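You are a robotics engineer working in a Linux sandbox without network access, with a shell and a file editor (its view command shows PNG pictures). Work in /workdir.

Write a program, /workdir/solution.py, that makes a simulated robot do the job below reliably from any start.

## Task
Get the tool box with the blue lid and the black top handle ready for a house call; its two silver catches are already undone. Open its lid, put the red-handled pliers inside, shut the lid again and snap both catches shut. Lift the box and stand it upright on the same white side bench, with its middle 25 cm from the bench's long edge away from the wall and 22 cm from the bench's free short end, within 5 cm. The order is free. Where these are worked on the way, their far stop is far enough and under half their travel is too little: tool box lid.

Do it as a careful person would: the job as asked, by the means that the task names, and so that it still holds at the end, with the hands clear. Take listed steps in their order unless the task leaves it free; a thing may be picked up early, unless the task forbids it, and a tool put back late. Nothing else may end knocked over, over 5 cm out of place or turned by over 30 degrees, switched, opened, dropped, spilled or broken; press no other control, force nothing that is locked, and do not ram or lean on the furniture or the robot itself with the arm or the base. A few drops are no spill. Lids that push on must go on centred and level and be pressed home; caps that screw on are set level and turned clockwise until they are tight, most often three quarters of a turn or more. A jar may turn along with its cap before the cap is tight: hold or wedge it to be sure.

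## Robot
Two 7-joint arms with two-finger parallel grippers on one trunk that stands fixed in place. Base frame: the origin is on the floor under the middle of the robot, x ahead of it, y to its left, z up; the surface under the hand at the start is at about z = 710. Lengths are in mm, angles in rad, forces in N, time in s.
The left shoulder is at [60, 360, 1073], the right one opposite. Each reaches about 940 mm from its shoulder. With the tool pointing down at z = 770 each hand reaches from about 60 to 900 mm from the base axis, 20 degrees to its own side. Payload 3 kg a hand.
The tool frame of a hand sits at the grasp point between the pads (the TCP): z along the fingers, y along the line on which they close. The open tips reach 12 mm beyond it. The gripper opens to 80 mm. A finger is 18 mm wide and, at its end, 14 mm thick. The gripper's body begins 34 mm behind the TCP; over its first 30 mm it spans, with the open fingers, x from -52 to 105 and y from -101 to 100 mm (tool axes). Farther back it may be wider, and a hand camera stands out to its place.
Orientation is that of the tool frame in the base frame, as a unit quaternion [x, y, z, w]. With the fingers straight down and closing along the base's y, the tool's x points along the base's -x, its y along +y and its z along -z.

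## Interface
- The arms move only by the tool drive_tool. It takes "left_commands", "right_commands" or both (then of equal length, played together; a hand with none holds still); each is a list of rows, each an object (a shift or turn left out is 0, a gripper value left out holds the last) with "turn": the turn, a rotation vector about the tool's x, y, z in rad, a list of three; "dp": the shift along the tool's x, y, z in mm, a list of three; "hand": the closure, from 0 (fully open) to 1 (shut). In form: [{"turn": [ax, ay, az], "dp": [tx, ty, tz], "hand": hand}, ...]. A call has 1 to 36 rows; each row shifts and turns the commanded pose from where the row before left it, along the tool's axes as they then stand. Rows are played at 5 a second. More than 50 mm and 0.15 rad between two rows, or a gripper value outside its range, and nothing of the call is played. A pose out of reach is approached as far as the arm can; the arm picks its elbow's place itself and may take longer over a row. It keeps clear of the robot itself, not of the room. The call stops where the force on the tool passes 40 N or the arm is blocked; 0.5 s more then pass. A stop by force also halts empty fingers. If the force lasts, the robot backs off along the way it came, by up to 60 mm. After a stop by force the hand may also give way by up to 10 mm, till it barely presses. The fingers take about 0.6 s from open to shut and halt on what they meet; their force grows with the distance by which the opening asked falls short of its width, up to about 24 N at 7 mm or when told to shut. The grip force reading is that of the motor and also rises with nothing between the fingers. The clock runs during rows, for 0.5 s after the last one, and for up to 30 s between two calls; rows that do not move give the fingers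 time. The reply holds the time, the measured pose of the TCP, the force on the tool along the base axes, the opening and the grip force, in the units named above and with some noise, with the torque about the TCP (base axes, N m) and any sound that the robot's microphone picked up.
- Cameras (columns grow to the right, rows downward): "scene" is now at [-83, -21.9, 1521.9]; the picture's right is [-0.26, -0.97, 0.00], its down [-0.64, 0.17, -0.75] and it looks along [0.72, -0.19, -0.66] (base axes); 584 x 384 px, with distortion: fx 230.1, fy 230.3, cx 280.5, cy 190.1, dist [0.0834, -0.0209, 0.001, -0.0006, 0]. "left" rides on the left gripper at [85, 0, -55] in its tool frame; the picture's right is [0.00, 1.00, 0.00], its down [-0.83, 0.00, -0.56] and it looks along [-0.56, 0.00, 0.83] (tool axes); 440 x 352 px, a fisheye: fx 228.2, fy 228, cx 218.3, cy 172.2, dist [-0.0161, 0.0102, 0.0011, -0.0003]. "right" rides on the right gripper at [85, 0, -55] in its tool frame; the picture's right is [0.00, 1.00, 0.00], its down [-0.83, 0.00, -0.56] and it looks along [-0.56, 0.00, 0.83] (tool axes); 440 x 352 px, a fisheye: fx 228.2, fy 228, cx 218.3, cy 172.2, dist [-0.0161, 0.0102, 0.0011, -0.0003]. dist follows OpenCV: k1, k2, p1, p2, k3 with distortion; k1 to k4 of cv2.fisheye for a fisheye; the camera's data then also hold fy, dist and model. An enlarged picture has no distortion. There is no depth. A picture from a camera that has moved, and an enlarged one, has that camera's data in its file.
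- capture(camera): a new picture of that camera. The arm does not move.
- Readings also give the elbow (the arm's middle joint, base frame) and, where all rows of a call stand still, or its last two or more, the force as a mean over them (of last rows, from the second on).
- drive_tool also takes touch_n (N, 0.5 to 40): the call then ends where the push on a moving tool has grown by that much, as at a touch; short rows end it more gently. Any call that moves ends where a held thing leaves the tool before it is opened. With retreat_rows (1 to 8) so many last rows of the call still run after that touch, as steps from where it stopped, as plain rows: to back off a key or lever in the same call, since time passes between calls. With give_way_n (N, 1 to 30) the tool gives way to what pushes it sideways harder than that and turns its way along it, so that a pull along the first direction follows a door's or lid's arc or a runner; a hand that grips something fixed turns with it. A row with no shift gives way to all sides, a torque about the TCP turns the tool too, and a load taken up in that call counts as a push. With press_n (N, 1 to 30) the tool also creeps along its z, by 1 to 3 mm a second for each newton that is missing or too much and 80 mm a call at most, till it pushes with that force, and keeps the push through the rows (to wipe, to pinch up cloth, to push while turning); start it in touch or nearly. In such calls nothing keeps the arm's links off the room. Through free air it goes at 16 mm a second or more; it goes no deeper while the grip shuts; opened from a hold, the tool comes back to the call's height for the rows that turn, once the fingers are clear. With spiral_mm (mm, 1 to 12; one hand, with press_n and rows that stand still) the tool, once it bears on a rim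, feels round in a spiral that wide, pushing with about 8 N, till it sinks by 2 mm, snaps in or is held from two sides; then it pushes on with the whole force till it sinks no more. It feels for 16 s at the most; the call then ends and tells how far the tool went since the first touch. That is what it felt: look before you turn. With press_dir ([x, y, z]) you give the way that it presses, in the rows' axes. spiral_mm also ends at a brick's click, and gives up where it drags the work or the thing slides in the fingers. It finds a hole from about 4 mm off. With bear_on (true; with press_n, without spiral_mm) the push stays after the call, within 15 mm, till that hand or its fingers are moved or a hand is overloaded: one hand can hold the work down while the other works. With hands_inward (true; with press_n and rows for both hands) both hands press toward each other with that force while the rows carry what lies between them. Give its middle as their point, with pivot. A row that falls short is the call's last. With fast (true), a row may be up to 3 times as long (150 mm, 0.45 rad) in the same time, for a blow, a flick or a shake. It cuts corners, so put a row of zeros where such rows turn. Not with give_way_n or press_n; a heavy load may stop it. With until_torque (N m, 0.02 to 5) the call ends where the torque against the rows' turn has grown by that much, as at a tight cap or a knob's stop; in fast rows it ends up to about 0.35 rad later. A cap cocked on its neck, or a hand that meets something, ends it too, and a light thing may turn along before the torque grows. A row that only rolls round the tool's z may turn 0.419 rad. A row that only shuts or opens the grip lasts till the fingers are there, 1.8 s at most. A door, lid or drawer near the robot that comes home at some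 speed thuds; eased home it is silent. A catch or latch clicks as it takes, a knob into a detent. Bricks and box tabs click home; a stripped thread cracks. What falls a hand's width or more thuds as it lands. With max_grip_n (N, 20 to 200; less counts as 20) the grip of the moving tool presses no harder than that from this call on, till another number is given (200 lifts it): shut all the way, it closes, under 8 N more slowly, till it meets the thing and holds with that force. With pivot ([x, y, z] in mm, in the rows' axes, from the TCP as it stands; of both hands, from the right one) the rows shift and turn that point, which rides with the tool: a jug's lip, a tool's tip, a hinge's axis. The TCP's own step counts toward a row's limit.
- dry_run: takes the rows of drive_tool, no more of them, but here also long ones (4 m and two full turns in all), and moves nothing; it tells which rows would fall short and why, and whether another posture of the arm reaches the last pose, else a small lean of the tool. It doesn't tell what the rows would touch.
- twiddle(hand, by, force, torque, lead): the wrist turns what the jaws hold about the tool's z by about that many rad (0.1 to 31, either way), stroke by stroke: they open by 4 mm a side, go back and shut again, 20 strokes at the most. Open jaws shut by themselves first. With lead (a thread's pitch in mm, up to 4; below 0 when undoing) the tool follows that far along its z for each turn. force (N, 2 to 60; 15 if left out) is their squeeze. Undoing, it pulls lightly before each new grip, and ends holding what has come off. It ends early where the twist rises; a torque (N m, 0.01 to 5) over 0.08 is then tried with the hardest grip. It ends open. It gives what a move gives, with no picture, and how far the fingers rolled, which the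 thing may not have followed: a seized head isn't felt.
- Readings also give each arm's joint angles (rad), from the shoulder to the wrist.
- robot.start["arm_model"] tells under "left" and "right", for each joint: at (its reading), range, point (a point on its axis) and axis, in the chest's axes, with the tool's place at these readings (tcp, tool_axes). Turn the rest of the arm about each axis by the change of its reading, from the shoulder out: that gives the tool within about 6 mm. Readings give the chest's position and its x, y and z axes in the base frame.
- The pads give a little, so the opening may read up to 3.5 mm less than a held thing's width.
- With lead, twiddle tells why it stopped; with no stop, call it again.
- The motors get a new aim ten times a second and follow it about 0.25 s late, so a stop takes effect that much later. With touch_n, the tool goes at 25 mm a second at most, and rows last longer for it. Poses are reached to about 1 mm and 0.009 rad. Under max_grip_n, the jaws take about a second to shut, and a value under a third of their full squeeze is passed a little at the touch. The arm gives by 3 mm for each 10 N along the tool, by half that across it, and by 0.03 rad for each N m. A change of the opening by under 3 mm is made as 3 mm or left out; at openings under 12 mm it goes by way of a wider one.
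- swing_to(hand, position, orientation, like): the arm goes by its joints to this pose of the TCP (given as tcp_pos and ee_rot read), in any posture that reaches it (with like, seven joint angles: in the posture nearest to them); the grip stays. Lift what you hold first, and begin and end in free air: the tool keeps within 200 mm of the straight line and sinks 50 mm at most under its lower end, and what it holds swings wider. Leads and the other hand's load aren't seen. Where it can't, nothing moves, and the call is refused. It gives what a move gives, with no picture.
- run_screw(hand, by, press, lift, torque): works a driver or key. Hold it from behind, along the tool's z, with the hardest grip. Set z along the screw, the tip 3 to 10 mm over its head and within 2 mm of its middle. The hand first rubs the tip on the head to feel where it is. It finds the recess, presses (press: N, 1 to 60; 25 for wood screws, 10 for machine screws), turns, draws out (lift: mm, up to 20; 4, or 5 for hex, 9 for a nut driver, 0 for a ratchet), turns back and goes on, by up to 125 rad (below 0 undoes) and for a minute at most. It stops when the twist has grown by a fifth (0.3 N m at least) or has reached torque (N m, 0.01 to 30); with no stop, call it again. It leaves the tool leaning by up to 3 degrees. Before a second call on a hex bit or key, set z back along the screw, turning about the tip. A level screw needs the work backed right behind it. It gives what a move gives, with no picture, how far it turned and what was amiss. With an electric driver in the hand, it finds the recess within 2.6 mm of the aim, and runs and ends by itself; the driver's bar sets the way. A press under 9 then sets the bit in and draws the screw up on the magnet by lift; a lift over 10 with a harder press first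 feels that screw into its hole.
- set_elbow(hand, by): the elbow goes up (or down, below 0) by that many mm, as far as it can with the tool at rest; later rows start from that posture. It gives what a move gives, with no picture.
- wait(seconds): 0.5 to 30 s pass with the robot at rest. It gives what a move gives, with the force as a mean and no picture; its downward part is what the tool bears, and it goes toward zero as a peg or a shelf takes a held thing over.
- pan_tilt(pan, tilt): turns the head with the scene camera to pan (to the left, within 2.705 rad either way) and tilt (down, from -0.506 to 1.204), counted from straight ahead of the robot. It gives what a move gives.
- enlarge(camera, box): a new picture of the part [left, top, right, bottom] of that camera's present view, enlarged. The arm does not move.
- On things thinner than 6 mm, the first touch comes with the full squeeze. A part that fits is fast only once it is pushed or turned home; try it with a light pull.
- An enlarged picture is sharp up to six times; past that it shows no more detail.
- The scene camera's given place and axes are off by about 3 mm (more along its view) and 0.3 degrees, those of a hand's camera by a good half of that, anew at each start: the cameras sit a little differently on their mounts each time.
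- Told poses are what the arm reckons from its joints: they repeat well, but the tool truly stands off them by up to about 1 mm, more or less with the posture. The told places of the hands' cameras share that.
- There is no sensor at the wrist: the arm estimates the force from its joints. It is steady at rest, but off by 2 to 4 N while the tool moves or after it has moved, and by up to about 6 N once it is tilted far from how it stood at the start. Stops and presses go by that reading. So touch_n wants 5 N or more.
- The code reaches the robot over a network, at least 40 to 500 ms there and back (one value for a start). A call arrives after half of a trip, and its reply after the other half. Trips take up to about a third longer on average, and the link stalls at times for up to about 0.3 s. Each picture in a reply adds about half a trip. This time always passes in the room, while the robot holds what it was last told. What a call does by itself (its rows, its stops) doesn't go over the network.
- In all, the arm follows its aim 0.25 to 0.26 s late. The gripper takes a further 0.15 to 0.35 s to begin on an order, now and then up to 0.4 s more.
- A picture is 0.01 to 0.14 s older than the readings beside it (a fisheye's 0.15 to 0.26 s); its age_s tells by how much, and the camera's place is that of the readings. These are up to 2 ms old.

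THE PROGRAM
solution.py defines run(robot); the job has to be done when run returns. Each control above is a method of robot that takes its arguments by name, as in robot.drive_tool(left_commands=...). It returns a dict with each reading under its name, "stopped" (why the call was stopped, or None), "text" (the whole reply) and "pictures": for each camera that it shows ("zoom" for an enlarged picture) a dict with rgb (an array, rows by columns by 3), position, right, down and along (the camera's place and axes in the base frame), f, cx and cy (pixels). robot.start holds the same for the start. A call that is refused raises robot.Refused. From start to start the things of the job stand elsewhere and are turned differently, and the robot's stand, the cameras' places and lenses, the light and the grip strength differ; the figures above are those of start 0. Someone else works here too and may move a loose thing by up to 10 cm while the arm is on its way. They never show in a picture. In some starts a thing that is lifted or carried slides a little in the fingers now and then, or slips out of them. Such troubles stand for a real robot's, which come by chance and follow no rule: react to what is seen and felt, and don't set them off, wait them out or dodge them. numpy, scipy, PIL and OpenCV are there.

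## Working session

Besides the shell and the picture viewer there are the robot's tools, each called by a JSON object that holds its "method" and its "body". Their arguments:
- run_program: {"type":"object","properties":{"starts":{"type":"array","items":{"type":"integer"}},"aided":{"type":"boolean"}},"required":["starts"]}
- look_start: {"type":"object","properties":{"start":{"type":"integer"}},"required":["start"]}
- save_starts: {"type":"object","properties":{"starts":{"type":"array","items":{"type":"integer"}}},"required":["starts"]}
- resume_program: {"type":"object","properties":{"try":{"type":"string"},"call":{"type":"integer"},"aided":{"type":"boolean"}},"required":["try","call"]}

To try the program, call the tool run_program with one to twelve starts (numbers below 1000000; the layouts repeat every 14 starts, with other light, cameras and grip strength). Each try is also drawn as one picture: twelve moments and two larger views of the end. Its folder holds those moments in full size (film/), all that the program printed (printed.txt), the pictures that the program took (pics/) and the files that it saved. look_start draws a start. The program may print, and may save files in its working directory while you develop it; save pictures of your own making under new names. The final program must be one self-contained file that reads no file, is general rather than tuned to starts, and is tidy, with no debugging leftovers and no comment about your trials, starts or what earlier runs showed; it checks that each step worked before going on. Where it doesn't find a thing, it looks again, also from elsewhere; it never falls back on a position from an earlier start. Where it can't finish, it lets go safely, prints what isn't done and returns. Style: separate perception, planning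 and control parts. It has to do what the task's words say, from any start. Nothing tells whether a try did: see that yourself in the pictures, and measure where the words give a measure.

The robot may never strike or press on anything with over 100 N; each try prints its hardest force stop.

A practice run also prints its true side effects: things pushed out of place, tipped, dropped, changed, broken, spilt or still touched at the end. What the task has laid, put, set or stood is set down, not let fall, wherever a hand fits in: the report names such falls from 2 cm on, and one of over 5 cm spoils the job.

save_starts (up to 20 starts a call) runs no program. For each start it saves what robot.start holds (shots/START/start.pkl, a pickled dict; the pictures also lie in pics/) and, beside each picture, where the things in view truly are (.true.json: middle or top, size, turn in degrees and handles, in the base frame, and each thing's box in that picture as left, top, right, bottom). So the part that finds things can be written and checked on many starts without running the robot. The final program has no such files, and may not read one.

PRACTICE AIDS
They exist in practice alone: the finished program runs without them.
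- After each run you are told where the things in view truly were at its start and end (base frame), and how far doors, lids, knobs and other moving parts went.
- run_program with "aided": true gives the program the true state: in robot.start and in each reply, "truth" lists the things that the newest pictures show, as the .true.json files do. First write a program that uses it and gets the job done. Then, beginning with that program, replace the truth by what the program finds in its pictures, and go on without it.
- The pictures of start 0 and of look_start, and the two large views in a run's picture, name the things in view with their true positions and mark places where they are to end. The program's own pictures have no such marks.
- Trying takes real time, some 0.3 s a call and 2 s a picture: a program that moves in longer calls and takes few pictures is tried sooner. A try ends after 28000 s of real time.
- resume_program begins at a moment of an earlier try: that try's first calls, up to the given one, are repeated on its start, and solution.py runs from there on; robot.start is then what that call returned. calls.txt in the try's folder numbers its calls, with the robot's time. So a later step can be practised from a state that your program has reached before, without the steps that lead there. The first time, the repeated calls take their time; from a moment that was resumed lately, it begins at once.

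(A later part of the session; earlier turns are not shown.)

```bash
cd /workdir; cat src/c_ways.py; cat src/d_ctrl.py
```

```text
# ------------------------------------------------------------------------------------------------
# Planning: the tool's ways
#
# A way is a list of (pose, scene): the place to look from, the grasp, the poses with the jaws shut,
# and the place to draw back to. Each kind has a list of options for the planner to choose from.
# ------------------------------------------------------------------------------------------------
def facing(pitch):
    """The tool pointing at the box's front and down by pitch, with the jaws level, camera below."""
    return turn("y", 90 - pitch) @ turn("x", 180)


def pinch(box, point, pitch, roll, corner=-1):
    """A pinch on a point of the box with one corner of the pads, about which the part can turn."""
    return box @ shift(*point) @ facing(pitch) @ shift(-6 * corner, 0, 3 - TIP) @ turn("z", roll)


def with_ends(held, look_from, draw_back):
    """The way that comes to the first of the poses along the tool, and leaves the last one so."""
    (first, before), (last, after) = held[0], held[-1]
    return [(first @ shift(z=-look_from), replace(before, load=None)), *held,
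            (last @ shift(z=-draw_back), replace(after, load=None))]


def spaced(begin, end, step):
    return np.linspace(begin, end, 1 + max(1, int(np.ceil(abs(end - begin) / step))))


# ---- The lid, held by the two ends of its tab
LID_OPTIONS = [(pitches, roll, look_from) for look_from in (150, 90) for roll in (0, 180)
               for pitches in ((55, 80), (45, 65), (25, 60), (45, 45), (25, 45), (25, 30))]
LID_STAYS = 90.0                            # from here on the lid stays open by itself
WALL_MARGIN = 10.0


def lid_way(scenes, option):
    (shut, wide), roll, look_from = option
    held = [(pinch(scene.box, apply(lid_pose(scene.lid), TAB - (1, 0, 1.5)),
                   shut + (wide - shut) * scene.lid / LID_OPEN, roll, -1 if shut > 30 else 1), scene)
            for scene in scenes]
    return with_ends(held, look_from, 70)


def opening_way(scene, option):
    return lid_way([replace(scene, lid=angle) for angle in spaced(scene.lid, LID_OPEN - 1, 8)], option)


def shutting_way(scene, option):
    return lid_way([replace(scene, lid=angle) for angle in (*spaced(scene.lid, 4, 8), 0.0)], option)


PULL_OPTIONS = [(pitch, swivel, roll) for pitch in (3, 12) for swivel in (0, -20, 20) for roll in (90, -90)]


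def pulling_way(length, scene, option):
    """Draws the box forward with its tab held by the faces, a little high so as not to bear down on it."""
    pitch, swivel, roll = option
    grip = (shift(HALF_DEPTH + 2 + abs(swivel) / 7 + pitch / 5, 0, TAB[2] + 2) @ facing(pitch) @ turn("x", swivel)
            @ turn("z", roll) @ shift(z=-TIP))
    boxes = [scene.box @ shift(pull) for pull in spaced(0, length, 30)]
    return with_ends([(box @ grip, replace(scene, box=box)) for box in boxes], 90, 70)


def with_lid_open(planner, scene):
    """The scene with the lid open, the box being drawn forward as far as lid and hand need for it."""
    for pull in range(0, 160, 10):
        opened = replace(scene, box=scene.box @ shift(pull), lid=LID_OPEN)
        points = np.vstack([corners(part) for _, part in box_parts(opened)])
        room = (scene.free_length, BENCH_DEPTH) - apply(inverse(scene.bench), points)[:, :2].max(axis=0)
        if room.min() > WALL_MARGIN and planner.is_easy(shutting_way, opened, LID_OPTIONS):
            return opened
    raise Failed("there is no room for the lid to open")


# ---- The catches: swung up by their sides, then squeezed home against the lid's top
SWING_OPTIONS = [(pitch, roll, look_from) for look_from in (130, 80) for roll in (0, 180) for pitch in (50, 40, 62)]
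SQUEEZE_OPTIONS = [(pitch, swivel, roll) for swivel in (0, -20, 20, -35, 35) for pitch in (33, 26)
                   for roll in (90, -90)]
CATCH_UP = 7.0                              # where a catch begins to resist
THUMB_DEPTH = 9.0                           # how far the finger reaches under its thumb piece
NUDGES = ((4, 0), (5, 2), (6, 4), (7, 6))   # mm along the tool, and degrees about the finger on the lid


def swing_way(side, scene, option):
    pitch, roll, look_from = option
    held = [(pinch(scene.box, apply(catch_pose(side, angle), (6, 0, 40)), pitch, roll),
             scene.with_catch(side, angle)) for angle in spaced(scene.catch(side), CATCH_UP, 10)]
    return with_ends(held, look_from, 70)


def squeeze_way(side, scene, option):
    """One finger under the catch's thumb piece and one on the lid, so that the box feels no push.

    The nudges that follow are for a stiff catch: they add as much as the box's weight can back.
    """
    pitch, swivel, roll = option
    sine, cosine = np.sin(np.radians(pitch)), np.cos(np.radians(pitch))
    thumb = apply(catch_pose(side, CATCH_UP), (18.5, 0, 41))
    rise = LID_Z - thumb[2]
    on_lid = thumb + (-(THUMB_DEPTH + rise * sine) / cosine, 0, rise)
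    across = np.array([-sine, 0, cosine])
    middle = on_lid - across * ((on_lid - thumb) @ across / 2 - 1)
    pose = shift(*middle) @ facing(pitch) @ turn("x", swivel) @ turn("z", roll) @ shift(z=-TIP)
    poses = [shift(*on_lid) @ turn("y", rock) @ shift(*-on_lid) @ pose @ shift(z=push)
             for push, rock in ((0, 0), *NUDGES)]
    return with_ends([(scene.box @ pose, scene) for pose in poses], 100, 70)


# ---- The pliers, held across their handles
HOLD = 24.0                                 # so far behind their middle, the hand fits into the box with them
LOW, HIGH = 20.0, RIM_Z + 100               # they are carried low, and over the rim with room to sag
STOW_OPTIONS = [(aside, about, inset) for inset in (260, 200, 150, 100) for aside in (0, -35, 35, -70, 70)
                for about in (0, 180)]


def pliers_grip(along=HOLD, roll=180, lean=0):
    """The tool's pose on the pliers; with a roll of 180 the camera is over their head."""
    return shift(along, 0, TIP + 3 + abs(lean) / 12) @ turn("y", lean) @ turn("x", 180) @ turn("z", roll)


def jaws_span(scene, along):
    """Whether the open jaws go over both handles at that place."""
    x, y, _ = handle_centres(scene.spread).T
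    return 2 * (np.abs(y) + PLIERS_HANDLES[:, 3])[x < along + FINGER_WIDTH / 2].max() < FULL_GAP - 7


def room_for(scene, places, spheres):
    """The gap from spheres in the frame of a place, or of each of many, to the box, the wall and the clutter."""
    return (gap_to_blocks(apply_each(np.array(places), spheres[:, :3]), box_blocks(scene) + room_blocks(scene)[1:3])
            - spheres[:, 3]).min(axis=-1)


def room_for_hand(scene, places):
    """The gap that is left round a hand that holds the pliers at a place, or at each of many."""
    hand = np.column_stack([apply(pliers_grip(), HAND_SPHERES[:, :3]), HAND_SPHERES[:, 3]])
    return room_for(scene, places, np.vstack([hand, PLIERS_BULK]))


def gap_to_edge(scene, place):
    """How far in from the bench's edges the pliers lie at a place."""
    return apply(inverse(scene.bench) @ place, PLIERS_BULK[:, :3])[:, :2].min()


def pliers_way(scene, places, grip, draw_back):
    """Lifts the pliers and takes them through places, the last of which is where they are laid."""
    loaded = replace(scene, load=inverse(grip))
    held = [(scene.pliers @ grip, scene), (raised(scene.pliers, LOW) @ grip, scene)]
    return with_ends(held + [(place @ grip, loaded) for place in places], 125, draw_back)


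def stowed_pose(scene, aside, about):
    """The pliers lie across the box, for only so does the hand fit in."""
    return scene.box @ shift(0, aside, FLOOR_Z) @ turn("z", about)


def lifting_places(scene, target, inset):
    """Roomy places at which to lift the pliers on their way to a target, the best first.

    They should be so far in from the bench's edges, over which the pliers could bounce if they slipped.
    """
    turning = heading(inverse(scene.pliers) @ target)
    grid = list(itertools.product(range(60, 480, 30), range(60, 600, 30), [0]))
    places = np.array([flat_pose(x, y, heading(scene.pliers) + share * turning)
                       for x, y, _ in apply(scene.bench, grid) for share in (1, 0.5, 0)])
    places = np.array([*places[room_for_hand(scene, places) > 25], scene.pliers])
    x, y, _ = apply(inverse(scene.bench), places[:, :3, 3]).T
    to_edge = np.min([x, y, scene.free_length + 80 - x], axis=0)
    to_target, to_pliers = (np.linalg.norm(places[:, :3, 3] - pose[:3, 3], axis=1) for pose in (target, scene.pliers))
    risk = np.maximum(0, inset - to_edge) + 0.2 * to_target + 0.15 * to_pliers
    return places[np.argsort(risk, kind="stable")]


def stow_way(scene, option):
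    aside, about, inset = option
    target = stowed_pose(scene, aside, about)
    least = min(room_for_hand(scene, [scene.pliers, target]).min(), 15) - 1
    for place in (*lifting_places(scene, target, inset)[:60], scene.pliers):
        track = densify([raised(scene.pliers, LOW), raised(place, LOW), raised(place, HIGH),
                         raised(target, HIGH - FLOOR_Z)], 35, 0.3)
        if room_for_hand(scene, track).min() > least:
            break
    return pliers_way(scene, track[1:] + [target], pliers_grip(), HIGH)


def are_handy(planner, opened):
    """Whether the pliers can be stowed in the opened box from where they lie."""
    return (jaws_span(opened, HOLD) and not is_in_box(opened, opened.pliers)
            and planner.is_easy(stow_way, opened, STOW_OPTIONS))


def handy_places(scene):
    """Poses for the pliers with room for the hand, where they are or elsewhere; near and roomy ones first."""
    grid = range(70, 320, 40)
    spots = [scene.pliers[:3, 3], *apply(scene.bench, list(itertools.product(grid, grid, [0])))]
    places = []
    for spot, angle in itertools.product(spots, range(-180, 180, 30)):
        place = flat_pose(*spot[:2], heading(scene.pliers) + angle)
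        room, length = room_for_hand(scene, place), distance(place, scene.pliers)
        if room > 5 and (gap_to_edge(scene, place) > 30 or length + abs(angle) < 1):
            places.append((length + 2 * abs(angle) - 8 * min(room, 35), len(places), place))
    return [place for *_, place in sorted(places)]


def shift_way(scene, option):
    target, lean, along, roll = option
    return pliers_way(scene, [raised(target, LOW), target], pliers_grip(along, roll, lean), 125)


def shift_options(planner, opened):
    """Options for shift_way that leave the pliers where they can be stowed in the opened box."""
    places = (place for place in handy_places(opened)
              if planner.is_easy(stow_way, replace(opened, pliers=place), STOW_OPTIONS[-10:]))
    holds = [along for along in (HOLD, 38, 0, -12) if jaws_span(opened, along)][:3]
    return list(itertools.product(itertools.islice(places, 6), (0, -25, 25), holds, (180, 0)))


def drag_way(scene, option):
    """Slides the pliers out of a place too tight for the jaws, with the shut fingertips on them."""
    target, spot, angle, lean = option
    hand = turn("z", angle) @ turn("x", 180) @ turn("y", -lean) @ shift(-7 * np.sign(lean), 0, -TIP)
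    return with_ends([(shift(*apply(place, spot)) @ hand, scene) for place in (scene.pliers, target)], 125, 125)


def drag_options(scene):
    """Options for drag_way that win the most room and don't scrape the pliers along anything."""
    least = min(room_for(scene, scene.pliers, PLIERS_BULK), 10) - 1
    targets = []
    for length, angle in itertools.product((35, 50, 70, 100, 140, 180), range(0, 360, 15)):
        target = shift(*length * (scene.box @ turn("z", angle))[:3, 0]) @ scene.pliers
        track, edge = densify([scene.pliers, target], 15, 1), gap_to_edge(scene, target)
        if edge > 10 and room_for(scene, track, PLIERS_BULK).min() > least:
            cost = length / 5 - min(room_for_hand(scene, target), 40) - min(edge, 40) / 3
            targets.append((cost, len(targets), target))
    spots = [(PLIERS_PIVOT + 3, 0, 12), *handle_centres(scene.spread)[10::len(ALONG_HANDLE)] + (0, 0, 7)]
    angles = heading(scene.box) + np.arange(0, 360, 90)
    return list(itertools.product([target for *_, target in sorted(targets)[:5:2]], spots, angles, (20, -35)))


# ---- Pliers that lean on something, taken by their highest end and laid on the bench
HANGING = 160.0                             # how far they hang below that hold


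def highest_end(scene):
    """A level frame at that end, with x away from the other end, and the opening that fits round it."""
    ends = apply(scene.pliers, [PLIERS_HEAD, *handle_centres(scene.spread)[39::len(ALONG_HANDLE)]])
    highest = ends[:, 2].argmax()
    x, y, _ = ends[highest] - apply(scene.pliers, (PLIERS_PIVOT if highest else 0, 0, 8))
    return shift(*ends[highest]) @ turn("z", np.degrees(np.arctan2(y, x))), 36 if highest else 70


def laying_arc(place, grip, radius):
    """The tool's poses that lay hanging pliers down about their low end."""
    return [place @ shift(-HANGING / 2, 0, TIP + 6) @ turn("y", angle) @ shift(z=radius) @ turn("y", -angle) @ grip
            for angle in range(0, 91, 15)]


def laying_way(scene, option):
    place, grip = option
    grasp, arc = highest_end(scene)[0] @ grip, laying_arc(place, grip, HANGING)
    over = [raised(pose, BENCH_Z + RIM_Z + HANGING + 40 - pose[2, 3]) for pose in (grasp, arc[0])]
    return with_ends([(pose, scene) for pose in (grasp, *over, *arc)], 90, 90)


def laying_options(scene):
    """Options for laying_way in which the fingertips stay clear of the box."""
    end, opening = highest_end(scene)
    tips = np.array([(x, side * (opening / 2 + 7), TIP - 6, 7) for x in (-3, 3) for side in SIDES])
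    grips = [shift(z=rise) @ turn("y", lean) @ turn("x", 180 + tilt) @ turn("z", roll) for rise, tilt, lean, roll
             in itertools.product((-3, 4, 11), (0, -20, 20), (0, 25, -25), (180, 0))]
    grips = [grip for grip in grips if room_for(scene, end @ grip, tips) > 1]
    return list(itertools.product(handy_places(replace(scene, pliers=flat_pose(*end[:2, 3], heading(end))))[1:30:5],
                                  grips[:18]))


# ---- Looking down with a hand's camera, from three places
LOOK_OPTIONS = [(lean, angle) for lean in (34, 15) for angle in range(0, 360, 60)]


def looking_way(point, scene, option):
    lean, angle = option
    camera = flat_pose(*point[:2], angle) @ turn("x", 180) @ turn("y", lean - 34) @ shift(z=-430)
    return [(camera @ shift(x, y) @ turn("y", 34) @ shift(-85, 0, 55), scene)
            for x, y in ((-50, -120), (-180, 0), (-50, 120))]


# ---- The box, carried by its handle
CARRY_OPTIONS = [(squared, tilt, roll) for tilt in (0, 12, -12, 25, -25) for squared in (True, False)
                 for roll in (90, -90)]
CARRY_HEIGHT = 35.0
PLIERS_SHARE = 0.2                          # of the packed box's weight


def goal_pose(scene, squared):
    angle = heading(inverse(scene.bench) @ scene.box)
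    return scene.bench @ shift(*GOAL) @ turn("z", 90 * round(angle / 90) if squared else angle)


def carry_way(aside, scene, option):
    """aside tells where the pliers lie in the box, so that the handle is taken over the balance."""
    squared, tilt, roll = option
    grip = shift(0, PLIERS_SHARE * aside, BAR_Z - 2) @ turn("x", 180 + tilt) @ turn("z", roll)
    goal = goal_pose(scene, squared)
    boxes = densify([scene.box, raised(scene.box, CARRY_HEIGHT)], 20, 0.1)[:-1]
    boxes += densify([raised(scene.box, CARRY_HEIGHT), raised(goal, CARRY_HEIGHT)], 25, 0.1) + [goal]
    return with_ends([(box @ grip, replace(scene, box=box)) for box in boxes], 110, 90)



# ------------------------------------------------------------------------------------------------
# Control
# ------------------------------------------------------------------------------------------------
class Control:
    """Moves the robot and keeps its latest readings and the poses that it was told to hold."""

    def __init__(self, robot, planner):
        self.robot, self.planner = robot, planner
        self.reply = dict(robot.start)
        self.aim = {hand: self.tool(hand) for hand in HANDS}
        self.clicks = 0

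    def call(self, name, **arguments):
        try:
            reply = getattr(self.robot, name)(**arguments)
        except self.robot.Refused as refusal:
            raise Failed(f"{name} was refused: {refusal}")
        self.reply.update(reply)
        self.clicks += reply["text"].count("click")
        return reply

    def tool(self, hand):
        pose = shift(*self.reply[hand + "_tcp_pos"])
        pose[:3, :3] = Rotation.from_quat(self.reply[hand + "_ee_rot"]).as_matrix()
        return pose

    def joints(self, hand):
        return np.array(self.reply[hand + "_joint angles"])

    def gap(self, hand):
        return self.reply[hand + "_finger_gap"]

    def picture(self, camera, frame=None):
        if frame:
            return self.call("enlarge", camera=camera, box=frame)["pictures"]["zoom"]
        self.call("wait", seconds=0.5)
        return self.call("capture", camera=camera)["pictures"][camera]

    def turn_head(self, pan, tilt):
        self.call("pan_tilt", pan=float(pan), tilt=float(tilt))

    def grip(self, hand, gap):
        rows = [{"hand": float(np.clip(1 - gap / FULL_GAP, 0, 1))}, {}, {}]
        self.call("drive_tool", **{hand + "_commands": rows})
        return self.gap(hand)

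    def move(self, hand, poses, speed, **options):
        """Drives the tool through poses, at mm/s. Tells whether it got to the end."""
        dense = densify([self.aim[hand]] + list(poses), speed / 5, min(0.1, speed / 500))
        for first in range(0, len(dense) - 1, 36):
            part = dense[first:first + 37]
            rows = [{"dp": (inverse(a) @ b)[:3, 3].tolist(), "turn": rotation_between(a, b).tolist()}
                    for a, b in zip(part, part[1:])]
            reply = self.call("drive_tool", **{hand + "_commands": rows}, **options)
            if reply["stopped"] or "out of reach" in reply["text"]:
                self.aim[hand] = self.tool(hand)
                return False
            self.aim[hand] = part[-1]
        return True

    def rub(self, hand, offset, force, speed):
        """Bears down with the tool and moves it by an offset, in the base frame."""
        down = (-self.tool(hand)[2, :3]).tolist()
        self.call("drive_tool", **{hand + "_commands": [{}] * 5}, press_n=force, press_dir=down)
        self.move(hand, [shift(*offset) @ self.aim[hand]], speed, press_n=force, press_dir=down)
        self.aim[hand] = self.tool(hand)

    def swing(self, hand, posture, scene):
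        """Takes the arm through free air into a posture."""
        arm = self.planner.arms[hand]
        if np.abs(posture - self.joints(hand)).max() < 0.03:
            return
        stops = self.planner.swing(hand, self.joints(hand), posture, scene, self.joints(other_hand(hand)))
        if stops is None:
            raise Failed(f"there is no free way for the {hand} arm")
        for stop in stops:
            begin = self.joints(hand)
            count = int(np.ceil(np.abs((stop - begin) * (1, 1, 1, 1, 0.6, 0.6, 0.4)).max() / 0.7))
            for q in np.linspace(begin, stop, count + 1)[1:]:
                pose = arm.forward(q)[0][0]
                reply = self.call("swing_to", hand=hand, position=pose[:3, 3].tolist(), like=q.tolist(),
                                  orientation=Rotation.from_matrix(pose[:3, :3]).as_quat().tolist())
                self.aim[hand] = self.tool(hand) if reply["stopped"] else pose
                if reply["stopped"]:
                    raise Failed(f"the {hand} arm was stopped: {reply['stopped']}")

    def park(self, hand, scene):
        self.swing(hand, self.planner.parked[hand], scene)
```

```bash
cd /workdir; cat src/a_geom.py; cat src/c_plan.py
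```

```text
"""Put the pliers into the tool box, shut and latch it, and carry it to its place on the bench.

Lengths are in mm and poses are 4 x 4 matrices in the base frame. The bench's frame has its origin
on the free corner of the top, x along the long edge and y along the short end, toward the wall.
The box's frame has its origin under the box's middle, with x toward the catches.
"""
import itertools
from collections import Counter, namedtuple
from contextlib import contextmanager, suppress
from dataclasses import dataclass, replace
from functools import partial

import cv2
import numpy as np
from scipy.ndimage import map_coordinates
from scipy.optimize import least_squares
from scipy.spatial.transform import Rotation

# ------------------------------------------------------------------------------------------------
# The job and the sizes of the things
# ------------------------------------------------------------------------------------------------
GOAL = np.array([220.0, 250.0])             # from the short end, from the long edge
BENCH_Z, BENCH_DEPTH, BENCH_SLAB = 710.0, 800.0, 25.0

HALF_DEPTH, HALF_LENGTH, FLOOR_Z, RIM_Z, LID_Z = 100.0, 200.0, 3.0, 124.0, 175.0
HINGE, LID_OPEN = np.array([-102.0, 0.0, 124.0]), 105.0
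TAB, TAB_WIDTH = np.array([112.0, 0.0, 128.0]), 70.0
BAR_Z, BAR_WIDTH, BAR_HALF_LENGTH = 203.0, 17.0, 74.0
CATCH_PIVOT, CATCH_WIDTH, CATCH_OPEN = np.array([106.0, 112.0, 92.0]), 36.0, 90.0
SIDES = (-1, 1)

# Spheres that make up the shut pliers, which lie along x with the head first: x, y, z, radius.
ALONG_HANDLE = np.linspace(-9, 81, 46)
PLIERS_HANDLES = np.vstack([np.column_stack([
    ALONG_HANDLE, side * np.interp(ALONG_HANDLE, (-9, 3, 23, 43), (15.3, 16.6, 19.4, 20.7)),
    np.full(46, 8.0), np.interp(ALONG_HANDLE, (-7, 3, 23), (7.8, 7.0, 6.3))]) for side in SIDES])
PLIERS_BULK = np.vstack([PLIERS_HANDLES[::9], [(-80, 0, 8, 7), (-62, 0, 8, 12), (-42, 0, 8, 12)]])
PLIERS_HEAD, PLIERS_PIVOT, PLIERS_WIDTH = (-68.0, 0.0, 8.0), -45.0, 54.0

HANDS = ("left", "right")
TIP = 13.0                                  # how far the fingertips reach beyond the TCP
FULL_GAP, FINGER_WIDTH = 80.0, 18.0


class Failed(Exception):
    """A step could not be done."""


# ------------------------------------------------------------------------------------------------
# Geometry
# ------------------------------------------------------------------------------------------------
def shift(x=0.0, y=0.0, z=0.0):
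    pose = np.eye(4)
    pose[:3, 3] = x, y, z
    return pose


def turn(axis, degrees):
    pose = np.eye(4)
    i, j = {"x": (1, 2), "y": (2, 0), "z": (0, 1)}[axis]
    pose[i, i] = pose[j, j] = np.cos(np.radians(degrees))
    pose[j, i] = np.sin(np.radians(degrees))
    pose[i, j] = -pose[j, i]
    return pose


def flat_pose(x, y, degrees):
    """A frame that lies on the bench top."""
    return shift(x, y, BENCH_Z) @ turn("z", degrees)


def heading(pose):
    return np.degrees(np.arctan2(pose[1, 0], pose[0, 0]))


def inverse(pose):
    return np.linalg.inv(pose)


def apply(pose, points):
    return np.asarray(points, float) @ pose[:3, :3].T + pose[:3, 3]


def apply_each(poses, points):
    """The points as each of many poses places them."""
    return np.asarray(points, float) @ poses[..., :3, :3].swapaxes(-1, -2) + poses[..., None, :3, 3]


def raised(pose, height):
    return shift(z=height) @ pose


def distance(a, b):
    return np.linalg.norm(a[:3, 3] - b[:3, 3])


def rotation_between(a, b):
    """The rotation vector, in a's axes, that turns pose a into pose b."""
    return Rotation.from_matrix(a[:3, :3].T @ b[:3, :3]).as_rotvec()


def densify(poses, step, angle):
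    """The poses with others in between, no more than step mm and angle rad apart."""
    dense = [poses[0]]
    for a, b in zip(poses, poses[1:]):
        spin = rotation_between(a, b)
        count = max(1, int(np.ceil(max(distance(a, b) / step, np.linalg.norm(spin) / angle))))
        for part in np.arange(1, count + 1) / count:
            pose = shift(*((1 - part) * a[:3, 3] + part * b[:3, 3]))
            pose[:3, :3] = a[:3, :3] @ Rotation.from_rotvec(part * spin).as_matrix()
            dense.append(pose)
    return dense


def lid_pose(angle):
    """Takes points of the shut lid to where they are at that opening, in the box's frame."""
    return shift(*HINGE) @ turn("y", -angle) @ shift(*-HINGE)


def catch_pose(side, angle):
    """A catch's frame in the box's frame: at its pivot, with z along the plate when shut."""
    return shift(*CATCH_PIVOT * (1, side, 1)) @ turn("y", angle)


def handle_centres(spread):
    """The centres of the handles' spheres when the pliers stand open by so many degrees."""
    return np.vstack([apply(shift(PLIERS_PIVOT) @ turn("z", side * spread / 2) @ shift(-PLIERS_PIVOT), half)
                      for side, half in zip(SIDES, np.split(PLIERS_HANDLES[:, :3], 2))])


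@dataclass
class Scene:
    """What is known about the things."""
    bench: np.ndarray
    free_length: float                      # of the bench, from its short end to the clutter
    box: np.ndarray
    lid: float = 0.0
    catches: tuple = (CATCH_OPEN, CATCH_OPEN)
    pliers: np.ndarray = None               # under their middle, x toward the handles
    spread: float = 0.0                     # how far the pliers stand open, in degrees
    load: np.ndarray = None                 # the pliers' pose in the tool's frame, while held

    def catch(self, side):
        return self.catches[SIDES.index(side)]

    def with_catch(self, side, angle):
        return replace(self, catches=tuple(angle if each == side else self.catch(each) for each in SIDES))


NOWHERE = Scene(flat_pose(6000, 0, 0), 0.0, flat_pose(6000, 0, 0))       # before anything is found


def is_in_box(scene, pose):
    return bool((np.abs(apply(inverse(scene.box), pose[:3, 3])[:2]) < (HALF_DEPTH, HALF_LENGTH)).all())


def pliers_height(scene):
    """How high over the bench the pliers reach."""
    ends = np.vstack([PLIERS_BULK[-3:, :3], handle_centres(scene.spread)])
    return apply(scene.pliers, ends)[:, 2].max() + 8 - BENCH_Z


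def block(frame, low, high):
    """A cuboid between two corners in a frame, as the pose of its middle and its half sizes."""
    low, high = np.array(low, float), np.array(high, float)
    return frame @ shift(*(low + high) / 2), np.abs(high - low) / 2


def box_parts(scene):
    """The tool box as a list of (colour, block), its body first."""
    x, y, lid = HALF_DEPTH, HALF_LENGTH, scene.box @ lid_pose(scene.lid)
    parts = [("dark", block(scene.box, (-x, -y, 0), (x, y, RIM_Z))),
             ("blue", block(lid, (-x, -y, RIM_Z), (x, y, LID_Z))),
             ("blue", block(lid, (x, -150, RIM_Z), (108, 150, 132))),
             ("blue", block(lid, (108, -TAB_WIDTH / 2, RIM_Z), (115.7, TAB_WIDTH / 2, 132))),
             ("dark", block(lid, (-BAR_WIDTH / 2, -BAR_HALF_LENGTH, BAR_Z - 4),
                            (BAR_WIDTH / 2, BAR_HALF_LENGTH, BAR_Z + 4)))]
    for side in SIDES:
        catch = scene.box @ catch_pose(side, scene.catch(side))
        parts += [("dark", block(lid, (-7, side * 64, LID_Z), (7, side * BAR_HALF_LENGTH, BAR_Z - 4))),
                  ("silver", block(catch, (4.2, -17.7, -3), (6.2, 17.7, 43))),
                  ("silver", block(catch, (-2, -17.7, -2), (4.2, 17.7, 2))),
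                  ("silver", block(catch, (-4, -17.7, 41), (4.2, 17.7, 43))),
                  ("silver", block(catch, (6.2, -10, 41), (18.5, 10, 43)))]
    return parts


# ------------------------------------------------------------------------------------------------
# Planning: the arms and the room
# ------------------------------------------------------------------------------------------------
class Arm:
    """Kinematics and bulk of one arm. All methods take many postures at once."""

    def __init__(self, model, chest):
        self.rest = np.array(model["at"])
        self.low, self.high = np.array(model["range"]).T
        self.points = np.array(model["point"]) + chest
        self.axes = np.array(model["axis"])
        self.axes /= np.linalg.norm(self.axes, axis=1, keepdims=True)
        self.skew = np.array([np.cross(np.eye(3), axis) for axis in self.axes])
        self.tool = shift(*np.array(model["tcp"]) + chest)
        self.tool[:3, :3] = Rotation.from_matrix(np.array(model["tool_axes"]).T).as_matrix()

    def forward(self, q):
        """The tool's pose, and a point and the axis of each joint."""
        change = (np.atleast_2d(q) - self.rest)[..., None, None]
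        spins = np.eye(3) + np.sin(change) * self.skew + (1 - np.cos(change)) * (self.skew @ self.skew)
        count = len(spins)
        link = np.tile(np.eye(4), (count, 1, 1))
        points, axes = np.empty((count, 7, 3)), np.empty((count, 7, 3))
        for i in range(7):
            points[:, i] = link[:, :3, :3] @ self.points[i] + link[:, :3, 3]
            axes[:, i] = link[:, :3, :3] @ self.axes[i]
            link[:, :3, :3] = link[:, :3, :3] @ spins[:, i]
            link[:, :3, 3] = points[:, i] - link[:, :3, :3] @ self.points[i]
        return link @ self.tool, points, axes

    def solve(self, q, pose, rounds):
        """Moves postures to a pose by the least joint motion, as the robot does; tells which arrive."""
        lever = 200.0
        for _ in range(rounds + 1):
            tool, points, axes = self.forward(q)
            spin = Rotation.from_matrix(pose[:3, :3] @ tool[:, :3, :3].transpose(0, 2, 1)).as_rotvec()
            error = np.hstack([pose[:3, 3] - tool[:, :3, 3], lever * spin])
            arrived = np.linalg.norm(error, axis=1) < 1.5
            if arrived.all():
                break
            columns = np.dstack([np.cross(axes, tool[:, None, :3, 3] - points), lever * axes])
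            normal = columns.transpose(0, 2, 1) @ columns + 20 * np.eye(6)
            step = (columns @ np.linalg.solve(normal, error[..., None]))[..., 0]
            step *= np.minimum(1, 0.4 / (np.abs(step).max(axis=1, keepdims=True) + 1e-9))
            q = np.clip(q + step, self.low, self.high)
        return q, arrived

    def slack(self, q):
        """How far, in rad, postures are from a joint's stop, a straight or folded elbow and a singular wrist."""
        stops = np.minimum(q - self.low, self.high - q).min(axis=-1)
        elbow, wrist = q[..., 3], q[..., 5]
        return np.min([stops, elbow - 0.6, 2.95 - elbow, np.abs(wrist) + 0.2], axis=0)

    def spheres(self, q):
        """Centres and radii of spheres that cover the arm and the hand's body, without the fingers."""
        tool, points, axes = self.forward(q)
        shoulder, bend, elbow, wrist, flange = (points[:, i] for i in (1, 2, 3, 5, 6))
        back = -tool[:, :3, 2]
        forearm = axes[:, 4] * np.sign(np.sum(axes[:, 4] * (wrist - elbow), axis=1))[:, None]
        top = flange + 107 * back
        across = -np.sign(self.points[0, 1]) * axes[:, 5]
        parts = [(shoulder, 125), ((shoulder + bend) / 2, 75), (0.2 * shoulder + 0.8 * bend, 70),
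                 (elbow + 50 * axes[:, 3], 65), (elbow - 50 * axes[:, 3], 65),
                 (wrist - 300 * forearm, 68), (wrist - 220 * forearm, 62),
                 (wrist - 140 * forearm + 60 * across, 52), (wrist - 70 * forearm + 82 * across, 42),
                 (wrist + 75 * across, 56), (wrist, 56),
                 (top + 45 * back, 52), (top - 20 * back, 52), (flange + 30 * back, 56)]
        links = np.stack([centre for centre, _ in parts], axis=1)
        hand = apply_each(tool, HAND_SPHERES[:, :3])
        radii = np.r_[[radius for _, radius in parts], HAND_SPHERES[:, 3]]
        return np.concatenate([links, hand], axis=1), radii


# The hand's body and its camera in the tool's frame: x, y, z, radius.
HAND_SPHERES = np.array(
    [(0, y, -57, 24) for y in (-78, -52, -26, 0, 26, 52, 78)]
    + [(0, y, -80, 30) for y in (-72, -36, 0, 36, 72)]
    + [(x, y, -46, 12) for x in (-12, 12) for y in (-89, 89)]
    + [(-34, 0, -62, 18), (48, 0, -72, 18)]
    + [(88, y, z, 17) for y in (-8, 8) for z in (-51, -72)], float)
UPPER_ARM_SPHERES = 9                       # those that may lie near the arm's own base


def gap_to_blocks(points, blocks):
    """The signed distance from points to the nearest block."""
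    nearest = np.full(points.shape[:-1], np.inf)
    for pose, half in blocks:
        outside = np.abs((points - pose[:3, 3]) @ pose[:3, :3]) - half
        gap = np.linalg.norm(np.maximum(outside, 0), axis=-1) + np.minimum(outside.max(axis=-1), 0)
        nearest = np.minimum(nearest, gap)
    return nearest


def room_blocks(scene):
    """The bench, the wall, the space over the clutter, and the robot's trunk."""
    far = 2500
    return [block(scene.bench, (0, 0, -BENCH_Z), (far, BENCH_DEPTH, 0)),
            block(scene.bench, (-far, BENCH_DEPTH, -BENCH_Z), (far, far, far)),
            block(scene.bench, (scene.free_length, -far, -BENCH_Z), (far, far, far)),
            block(np.eye(4), (-200, -480, 0), (170, 480, 745)),
            block(np.eye(4), (-250, -110, 0), (-10, 110, 1620))]


def box_blocks(scene):
    """The tool box; with its lid open it is hollow."""
    blocks = [part for _, part in box_parts(scene)]
    if scene.lid < 75:
        return blocks
    x, y = HALF_DEPTH, HALF_LENGTH
    for side in SIDES:
        blocks += [block(scene.box, (side * x, -y, 0), (side * (x - 3), y, RIM_Z)),
                   block(scene.box, (-x, side * y, 0), (x, side * (y - 3), RIM_Z))]
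    return blocks[1:]


NEUTRAL_POSTURE = np.array([0.2, 0.2, 0.0, 1.9, 0.0, 1.0, -0.4])
JOINT_LEAP = 0.7                            # rad in one short step of the tool: the wrist is singular
# Margins to the joints' stops, to the room, to the box and to a leap of the joints.
LEAST_MARGINS, AMPLE_MARGINS = (0.06, 12, 2, 0), (0.45, 70, 15, 0.45)
EASY_COST, HARD_COST, RANK_COST = 0.5, 4.0, 0.03


@dataclass
class Plan:
    """A way for one tool, with the postures that the arm takes along it."""
    hand: str
    option: object
    postures: np.ndarray
    cost: float


class Planner:
    """Finds postures and ways that keep the arms within reach and clear of everything."""

    def __init__(self, start):
        chest = np.array(start["chest position"])
        self.arms = {hand: Arm(start["arm_model"][hand], chest) for hand in HANDS}
        self.random = np.random.default_rng(0)
        self.parked = {}
        for hand, arm in self.arms.items():
            place = arm.points[0] + (270, 90 * np.sign(arm.points[0, 1]), 130)
            q = self.postures_at(hand, shift(*place) @ turn("y", 180))
            self.parked[hand] = q[np.abs(q - NEUTRAL_POSTURE).sum(axis=1).argmin()]

    def gaps(self, hand, q, scene, other):
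        """For each posture, the least gap to the room and the robot, and that to the box."""
        arm = self.arms[hand]
        centres, radii = arm.spheres(q)
        room = gap_to_blocks(centres[:, 1:], room_blocks(scene)) - radii[1:]
        column = block(shift(*arm.points[0]), (-80, -80, -340), (80, 80, 70))
        own = gap_to_blocks(centres[:, UPPER_ARM_SPHERES:], [column]) - radii[UPPER_ARM_SPHERES:]
        links = len(radii) - len(HAND_SPHERES) - 1
        room[:, links:] += 15
        wide = np.minimum(room.min(axis=1), own.min(axis=1) - 20)
        if other is not None:
            others, other_radii = self.arms[other_hand(hand)].spheres(other)
            between = np.linalg.norm(centres[:, :, None] - others[0], axis=-1) - radii[:, None] - other_radii
            wide = np.minimum(wide, between.min(axis=(1, 2)) - 20)
        if scene.load is not None:
            load = apply_each(arm.forward(q)[0] @ scene.load, PLIERS_BULK[:, :3])
            centres, radii = np.concatenate([centres, load], axis=1), np.r_[radii, PLIERS_BULK[:, 3]]
        near = gap_to_blocks(centres, box_blocks(scene) + room_blocks(scene)[1:3]) - radii
        return np.minimum(wide, near[:, :links + 1].min(axis=1) + 10), near.min(axis=1)

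    def postures_at(self, hand, pose):
        """Distinct postures that reach a pose, the elbow at various heights."""
        arm = self.arms[hand]
        x, y = pose[:2, 3] - arm.points[0, :2]
        aim = np.arctan2(y, x) * arm.axes[0, 2]
        seeds = np.array([(aim + swivel, 0.5, -swivel, 1.8, forearm, 0.9, roll) for swivel, forearm, roll
                          in itertools.product((-1.2, -0.6, 0, 0.6, 1.2), (-1.6, 0, 1.6), (-2.6, -0.8, 1.0))])
        q, arrived = arm.solve(seeds, pose, 25)
        q = q[arrived]
        return q[np.unique(np.round(q / 0.25), axis=0, return_index=True)[1]]

    def follow(self, hand, way, other, starts=None, option=None):
        """The best plan along a way of (pose, scene) pairs, or None."""
        arm = self.arms[hand]
        q = self.postures_at(hand, way[0][0]) if starts is None else np.atleast_2d(starts)
        trail, least = np.empty((len(q), 0, 7)), np.full((len(q), 4), np.inf)
        for (before, _), (after, scene) in zip(way[:1] + way, way):
            if not len(q):
                return None
            first, calm = trail.shape[1], np.inf
            for pose in densify([before, after], 35, 0.15)[1:]:
                moved, arrived = arm.solve(q, pose, 4)
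                calm = np.minimum(calm, arrived * (JOINT_LEAP - np.abs(moved - q).max(axis=1)))
                q = moved
                trail = np.concatenate([trail, q[:, None]], axis=1)
            part = trail[:, first:].reshape(-1, 7)
            margins = np.column_stack([arm.slack(part), *self.gaps(hand, part, scene, other)])
            least = np.minimum(least, np.column_stack([margins.reshape(len(q), -1, 3).min(axis=1), calm]))
            good = (least > LEAST_MARGINS).all(axis=1)
            q, trail, least = q[good], trail[good], least[good]
        if not len(q):
            return None
        wanting = np.maximum(0, 1 - least / AMPLE_MARGINS)
        elbow_drop = np.maximum(0, arm.points[0, 2] + 150 - arm.forward(trail[:, 0])[1][:, 3, 2])
        cost = (wanting ** 2 @ (4, 3, 3, 4) + elbow_drop / 400
                + 0.1 * np.abs(trail[:, 0] - NEUTRAL_POSTURE).sum(axis=1))
        best = np.argmin(cost)
        return Plan(hand, option, trail[best], cost[best])

    def choose(self, make_way, scene, options):
        """The best plan for either hand, while the other is parked; early options are preferred."""
        best = None
        for rank, option in enumerate(options):
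            if best and best.cost < EASY_COST + RANK_COST * rank:
                break
            way = make_way(scene, option)
            for hand in HANDS:
                plan = self.follow(hand, way, self.parked[other_hand(hand)], option=option)
                if plan:
                    plan.cost += RANK_COST * rank
                    best = plan if not best or plan.cost < best.cost else best
        return best

    def is_easy(self, make_way, scene, options):
        """Whether some option can be followed with margins to spare."""
        plans = (self.follow(hand, make_way(scene, option), self.parked[other_hand(hand)])
                 for option in options for hand in HANDS)
        return any(plan and plan.cost < HARD_COST for plan in plans)

    def is_clear(self, hand, a, b, scene, other, margin):
        """Whether the straight swing between two postures keeps clear, fingers included."""
        arm = self.arms[hand]
        q = np.linspace(a, b, 2 + int(np.abs(b - a).max() / 0.04))
        wide, near = self.gaps(hand, q, scene, other)
        tips = apply_each(arm.forward(q)[0], [(0, -45, 0), (0, 45, 0)])
        fingers = gap_to_blocks(tips, room_blocks(scene) + box_blocks(scene)).min(axis=1) - 15
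        gap = np.minimum(wide, np.minimum(near, fingers))
        return gap.min() >= min(margin, gap[0] - 1, gap[-1] - 1)

    def swing(self, hand, a, b, scene, other):
        """Postures to swing through on the way from a to b, or None."""
        arm = self.arms[hand]
        for margin in (45, 25):
            if self.is_clear(hand, a, b, scene, other, margin):
                return [b]
            for spread in np.linspace(0.2, 1.0, 150):
                middle = a + (b - a) * self.random.uniform(0.2, 0.8, 7) + self.random.normal(0, spread / 2, 7)
                if (arm.slack(middle) > 0.1
                        and min(gap[0] for gap in self.gaps(hand, middle, scene, other)) > margin + 30
                        and self.is_clear(hand, a, middle, scene, other, margin)
                        and self.is_clear(hand, middle, b, scene, other, margin)):
                    return [middle, b]
        return None


def other_hand(hand):
    return HANDS[hand == HANDS[0]]
```

```bash
cd /workdir; cat mk.sh; cat dev/x44.py dev/x45.py dev/hook.py dev/dbg.py; cat tmp/f1.py; ls runs | tail -30
```

```text
#!/bin/bash
cd /workdir
cat src/a_geom.py src/b_perc.py src/c_plan.py src/c_ways.py src/d_ctrl.py src/e_job.py > solution.py
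if [ "$1" != final ]; then
python3 - <<'P'
s=open('solution.py').read()
for a,b in (("    return vary(numbers * (1, 1, 0, 1, 1))","    fit_box.last = numbers, (blue, crosswise)\n"),
            ("    return angle if best >","    fit_catch.last = best\n"),
            ("    return replace(scene, pliers=flat_pose(*pose[:2, 3]","    find_pliers.last = [round(float(fit[0]), 2) for fit in fits]\n"),
            ("    return replace(scene, pliers=pose, spread=spread) if","    find_fallen_pliers.last = sorted([round(float(fit[0]), 2) for fit in fits])[::-1][:8]\n"),
            ("    return inverse(tool) @ pose if","    find_held_pliers.last = [round(float(fit[0]), 2) for fit in fits]\n")):
    assert s.count(a)==1,a
    s=s.replace(a,b+a)
open('solution.py','w').write(s)
P
cat dev/dbg.py dev/hook.py "$@" >> solution.py; fi
python3 -c "import ast;ast.parse(open('solution.py').read())"

def resume_job(robot,i,box,drop=None,until='shut the lid'):
    now=dict(robot.start); robot.start=pickle.load(open(f'/workdir/shots/{i}/start.pkl','rb'))
    job=Job(robot); c=job.control; c.reply.update(now); c.aim={h:c.tool(h) for h in HANDS}
    job.scene=Scene(true_bench(i),510,box,lid=105)
    if drop:
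        h=min(HANDS,key=c.gap); x,y,a,z=drop
        c.move(h,[box@shift(x,y,z)@turn('z',a)@pliers_grip()],100); c.grip(h,80); c.call('wait',seconds=1)
    job.recover()
    attempts=Counter()
    while steps := job.steps_left():
        name, step = steps[0]
        attempts[name] += 1
        builtins.print(f"[{c.reply['time_s']:.0f}]",name)
        if attempts[name] > 4 or name==until: return
        try: step()
        except Failed as failure:
            print(f"Could not {name}: {failure}")
            with suppress(Failed): job.recover()
def run(robot): resume_job(robot,300,flat_pose(744,-9,137),until='snap the left catch')

# ---- dev hook: logs estimates against the truth, saves views
import os, builtins
def print(*a):
    line=' '.join(str(x) for x in a)
    with open('log.txt','a') as f: f.write(line+'\n')
    if line.startswith(('Could','Not done','The tool box')) or 'thud' in line: builtins.print(line[:200])
_LOG={'n':0,'truth':{},'i':None}
def _err(a,b):
    if b is None: return 'none'
    r=inverse(a)@b; return f"{r[0,3]:.1f},{r[1,3]:.1f},{heading(r):.1f}deg"
_call=Control.call
def call(self,name,**k):
    r=_call(self,name,**k); _LOG['truth'].update(true_things(r)); _LOG['c']=self
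    extra=[l for l in r['text'].split('\n') if l.startswith(('stopped','heard')) or 'out of reach' in l]
    if extra: print(f"  [{r['time_s']:.0f}] {name}", [e[:110] for e in extra],{h[0]:r[h+'_finger_gap'] for h in HANDS})
    return r
Control.call=call
_view=Eyes.view
def view(self,camera,frame=None):
    v=_view(self,camera,frame); _LOG['n']+=1; v.n=_LOG['n']; v.camera=camera; v.cal=True; v.tool=self.control.tool(camera) if camera in HANDS else None
    return v
Eyes.view=view
def _save(kind,v,*args):
    d=dict(v.__dict__); d['rgb']=v.rgb.astype(np.float16); d.pop('red')
    pickle.dump((d,[a.__dict__ if isinstance(a,Scene) else a for a in args],dict(_LOG['truth'])),open(f'{v.n:02d}_{kind}.pkl','wb'))
def _tb():
    t=_LOG['truth']; return true_box(t) if 'left tool box catch' in t and 'right tool box catch' in t else None
_fit_box=fit_box
def fit_box(v,sc,*a):
    r=_fit_box(v,sc,*a); _save('box',v,sc); t=_LOG['truth']; B=_tb()
    print(f" #{v.n} {v.camera} box {np.round(fit_box.last[1],2).tolist()} dz {fit_box.last[0][2]:.1f}",'FAIL' if not r else f"lid {r.lid:.1f}",'' if B is None else f"prior {_err(B,sc.box)} fit {_err(B,r.box if r else None)} true lid {t.get('tool box lid',{}).get('now')}")
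    return r
_fit_catch=fit_catch
def fit_catch(v,sc,side):
    r=_fit_catch(v,sc,side); _save('catch',v,sc,side); t=_LOG['truth'].get(('left','right')[side>0]+' tool box catch',{})
    print(f" #{v.n} catch {side} {r and round(r,1)} q {fit_catch.last:.2f} true {t.get('now')}"); return r
_find_pliers=find_pliers
def find_pliers(v,*a):
    find_pliers.last=None; r=_find_pliers(v,*a); _save('pliers',v,*a); t=_LOG['truth']
    print(f" #{v.n} {v.camera} pliers {find_pliers.last}",_err(true_pliers(t),r.pliers if r else None) if 'pliers' in t else '', r and f"at {apply(inverse(r.box),r.pliers[:3,3])[:2]} {heading(inverse(r.box)@r.pliers):.0f} spread {r.spread:.0f}"); return r
_find_held=find_held_pliers
def find_held_pliers(v,tool,load):
    find_held_pliers.last=None; r=_find_held(v,tool,load); _save('held',v,tool,load); t=_LOG['truth'].get('pliers',{})
    d=None if r is None else inverse(load)@r
    print(f" #{v.n} held {find_held_pliers.last}",None if d is None else (d[:3,3],np.degrees(rotation_between(np.eye(4),d))),'true tilt',t.get('tilt')); return r
_choose=Planner.choose
_goto=Job.go_to
def go_to(self,plan):
    if plan: print(f"[{self.control.reply['time_s']:.0f}] plan {plan.hand} {plan.cost:.1f}",[o for o in plan.option if not isinstance(o,np.ndarray)])
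    return _goto(self,plan)
Job.go_to=go_to
_grip=Control.grip
def grip(self,h,g):
    r=_grip(self,h,g)
    if g==0: print(f"  gap {r} gf {self.reply[h+'_gripper_force']}")
    return r
Control.grip=grip

_pib=pliers_in_box
def pliers_in_box(v,sc):
    r=_pib(v,sc); _save('inbox',v,sc); print(f" #{v.n} in box {r}",_LOG['truth'].get('pliers')); return r

_ffp=find_fallen_pliers
def find_fallen_pliers(views,sc,spot):
    find_fallen_pliers.last=None; t0=time.time(); r=_ffp(views,sc,spot); t=_LOG['truth'].get('pliers')
    vs=[{k:(x.astype(np.float16) if k=='rgb' else x) for k,x in v.__dict__.items() if k!='red'} for v in views]
    pickle.dump((vs,sc.__dict__,spot,t),open(f'{views[0].n:02d}_fallen.pkl','wb'))
    builtins.print(f" #{views[0].n} fallen {time.time()-t0:.0f}s {find_fallen_pliers.last}", r and (apply(r.pliers,(0,0,8)),'handle',apply(r.pliers,handle_centres(r.spread)[[22,68]]).round().tolist(),'yaw',round(heading(r.pliers)),'tilt',round(np.degrees(np.arcsin(r.pliers[2,0]))),'spread',round(r.spread),'top',round(710+pliers_height(r))),'true',t and [t.get(k) for k in ('centre','handles','yaw','tilt','foot_top_z')])
    return r

# ---- dev only
import pickle, time
np.set_printoptions(precision=1, suppress=True, linewidth=170)
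def true_things(reply): return {k['name']:k for k in reply.get('truth',[])}
def true_box(t):
    l=np.array(t['left tool box catch']['pivot']); r=np.array(t['right tool box catch']['pivot'])
    d=r-l; yaw=np.degrees(np.arctan2(d[1],d[0]))-90
    c=(l+r)/2
    return flat_pose(c[0],c[1],yaw)@shift(-106)
def state(c):
    t=true_things(c.reply); s=''
    for n,k in (('tool box lid','lid'),('left tool box catch','cL'),('right tool box catch','cR')):
        if n in t: s+=f" {k} {t[n]['now']}"
    for n in ('tool box',):
        if n in t: s+=f" box {t[n]['centre']} {t[n]['yaw']} {t[n]['tilt']}"
    return s
def say(c,h,tag='',frame=np.eye(4)):
    L=c.reply
    extra=[l for l in L['text'].split('\n') if not l.startswith(('left_','right_','chest','head','time_s','pictures')) and 'joints allow' not in l]
    print(f"[{L['time_s']:.1f}] {h[0]} {tag} {(inverse(frame)@c.tool(h))[:3,3]} F {c.force(h)@frame[:3,:3]} gap {c.gap(h)}{state(c)} {extra or ''}")
BENCHES={0:(100,250),1:(-50,300),2:(50,250),3:(150,250),4:(50,250),5:(100,200),6:(100,250),7:(150,250),8:(100,250),9:(100,250),10:(100,250),11:(100,250),12:(50,250),13:(100,300)}
def true_bench(i):
    s,t=BENCHES[i%14]; return flat_pose((s+t)/2**.5,(s-t)/2**.5,-45)
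class Exp:
    def __init__(s,robot,i,B=None):
        s.P=Planner(robot.start if 'arm_model' in robot.start else pickle.load(open('/workdir/shots/0/start.pkl','rb'))); s.c=Control(robot,s.P)
        s.sc=Scene(true_bench(i),504,true_box(true_things(robot.start)) if B is None else B)
    def plan(s,h,ways,other=None):
        pl=[s.P.follow(h,[(p,s.sc) for p in w],other,option=o) for o,w in ways]
        pl=[p for p in pl if p]
        return min(pl,key=lambda p:p.cost) if pl else None
    def begin(s,h,poses):
        pl=s.plan(h,[(0,poses)],s.c.joints(other_hand(h))); s.c.swing(h,pl.postures[0],s.sc)
    def park(s,h): s.begin(h,[shift(330,450 if h=='left' else -450,1200)@turn('y',180)])
def true_pliers(t):
    p=t['pliers']; c=np.array(p['centre']); d=np.array(p['handles'][0])-c
    y=p['yaw']
    if np.cos(np.radians(y))*d[0]+np.sin(np.radians(y))*d[1]<0: y+=180
    return flat_pose(c[0],c[1],y)@shift(-3,-7.3)
def which(robot):
    import json
    b=true_things(robot.start)['tool box']['centre']
    d=[np.hypot(*(np.array([k for k in json.load(open(f'/workdir/shots/{i}/pics/000_scene.true.json'))['things'] if k['name']=='tool box'][0]['centre'])-b)[:2]) for i in range(14)]
    return int(np.argmin(d))
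exec(open('/workdir/dev/lib.py').read())
LAST=[]
exec(_src[_src.index('def find_fallen_pliers'):_src.index('def pliers_in_box')].replace('    return replace(scene, pliers=pose','    LAST[:]=sorted([round(float(fit[0]), 2) for fit in fits])[::-1][:8]\n    return replace(scene, pliers=pose'))
def loadf(f):
    vs,sc,spot,t=pickle.load(open(f,'rb')); out=[]
    for d in vs:
        v=View.__new__(View); v.__dict__.update(d); v.rgb=v.rgb.astype(np.float32); v.red=redness(cv2.GaussianBlur(v.rgb,(0,0),.7)); out.append(v)
    return out,Scene(**sc),spot,t
def pics(f):
    vs,sc,spot,t=loadf(f); t0=time.time(); r=find_fallen_pliers(vs,sc,spot); ims=[]; P=np.array([spot]); print(f,f'{time.time()-t0:.0f}s',LAST,r and (apply(r.pliers,(0,0,8)),np.degrees(np.arcsin(r.pliers[2,0])).round(),round(r.spread),round(710+pliers_height(r))),t and (t['centre'],t['tilt'],t['foot_top_z']))
    for v in vs:
        im=v.rgb.clip(0,255).astype(np.uint8).copy()
        for p in v.project(P)[::3]: cv2.circle(im,tuple(np.round(p).astype(int)),0,(0,255,0),-1)
        if r:
            for p in v.project(apply(r.pliers,np.vstack([handle_centres(r.spread)[::5],PLIERS_BULK[-3:,:3]]))): cv2.circle(im,tuple(np.round(p).astype(int)),1,(255,255,0),-1)
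        ims.append(im)
    im=np.full((352,440,3),255,np.uint8); Q=apply(inverse(sc.box),P); m=apply(inverse(sc.box),t['centre'] if t else spot)
    for k,ax in enumerate((0,1)):
        f2=lambda q:(int(110+220*k+1.3*(q[ax]-m[ax])),int(330-1.3*q[2]))
        for q in Q: cv2.circle(im,f2(q),1,(255,0,0),-1)
        if r:
            for q in apply(inverse(sc.box)@r.pliers,np.vstack([handle_centres(r.spread)[::5],PLIERS_BULK[-3:,:3]])): cv2.circle(im,f2(q),2,(0,0,255),-1)
        if t: 
            for q in apply(inverse(sc.box),[t['centre'],*t['handles']]): cv2.circle(im,f2(q),3,(0,160,0),-1)
    cv2.line(im,(0,330),(440,330),(0,0,0)); cv2.line(im,(0,169),(440,169),(200,200,200))
    return ims+[im]
if __name__=='__main__': show(sum((pics(f) for f in sys.argv[1:]),[]),4)
052_start242
052_start243
052_start244
052_start245
052_start249
053_start245
054_start246
054_start247
054_start248
054_start250
054_start251
054_start252
054_start253
055_start300
055_start301
055_start302
055_start303
055_start304
055_start305
055_start306
055_start307
055_start308
055_start309
055_start310
055_start311
056_start300
057_start300
058_start300
059_start310
061_start300
```

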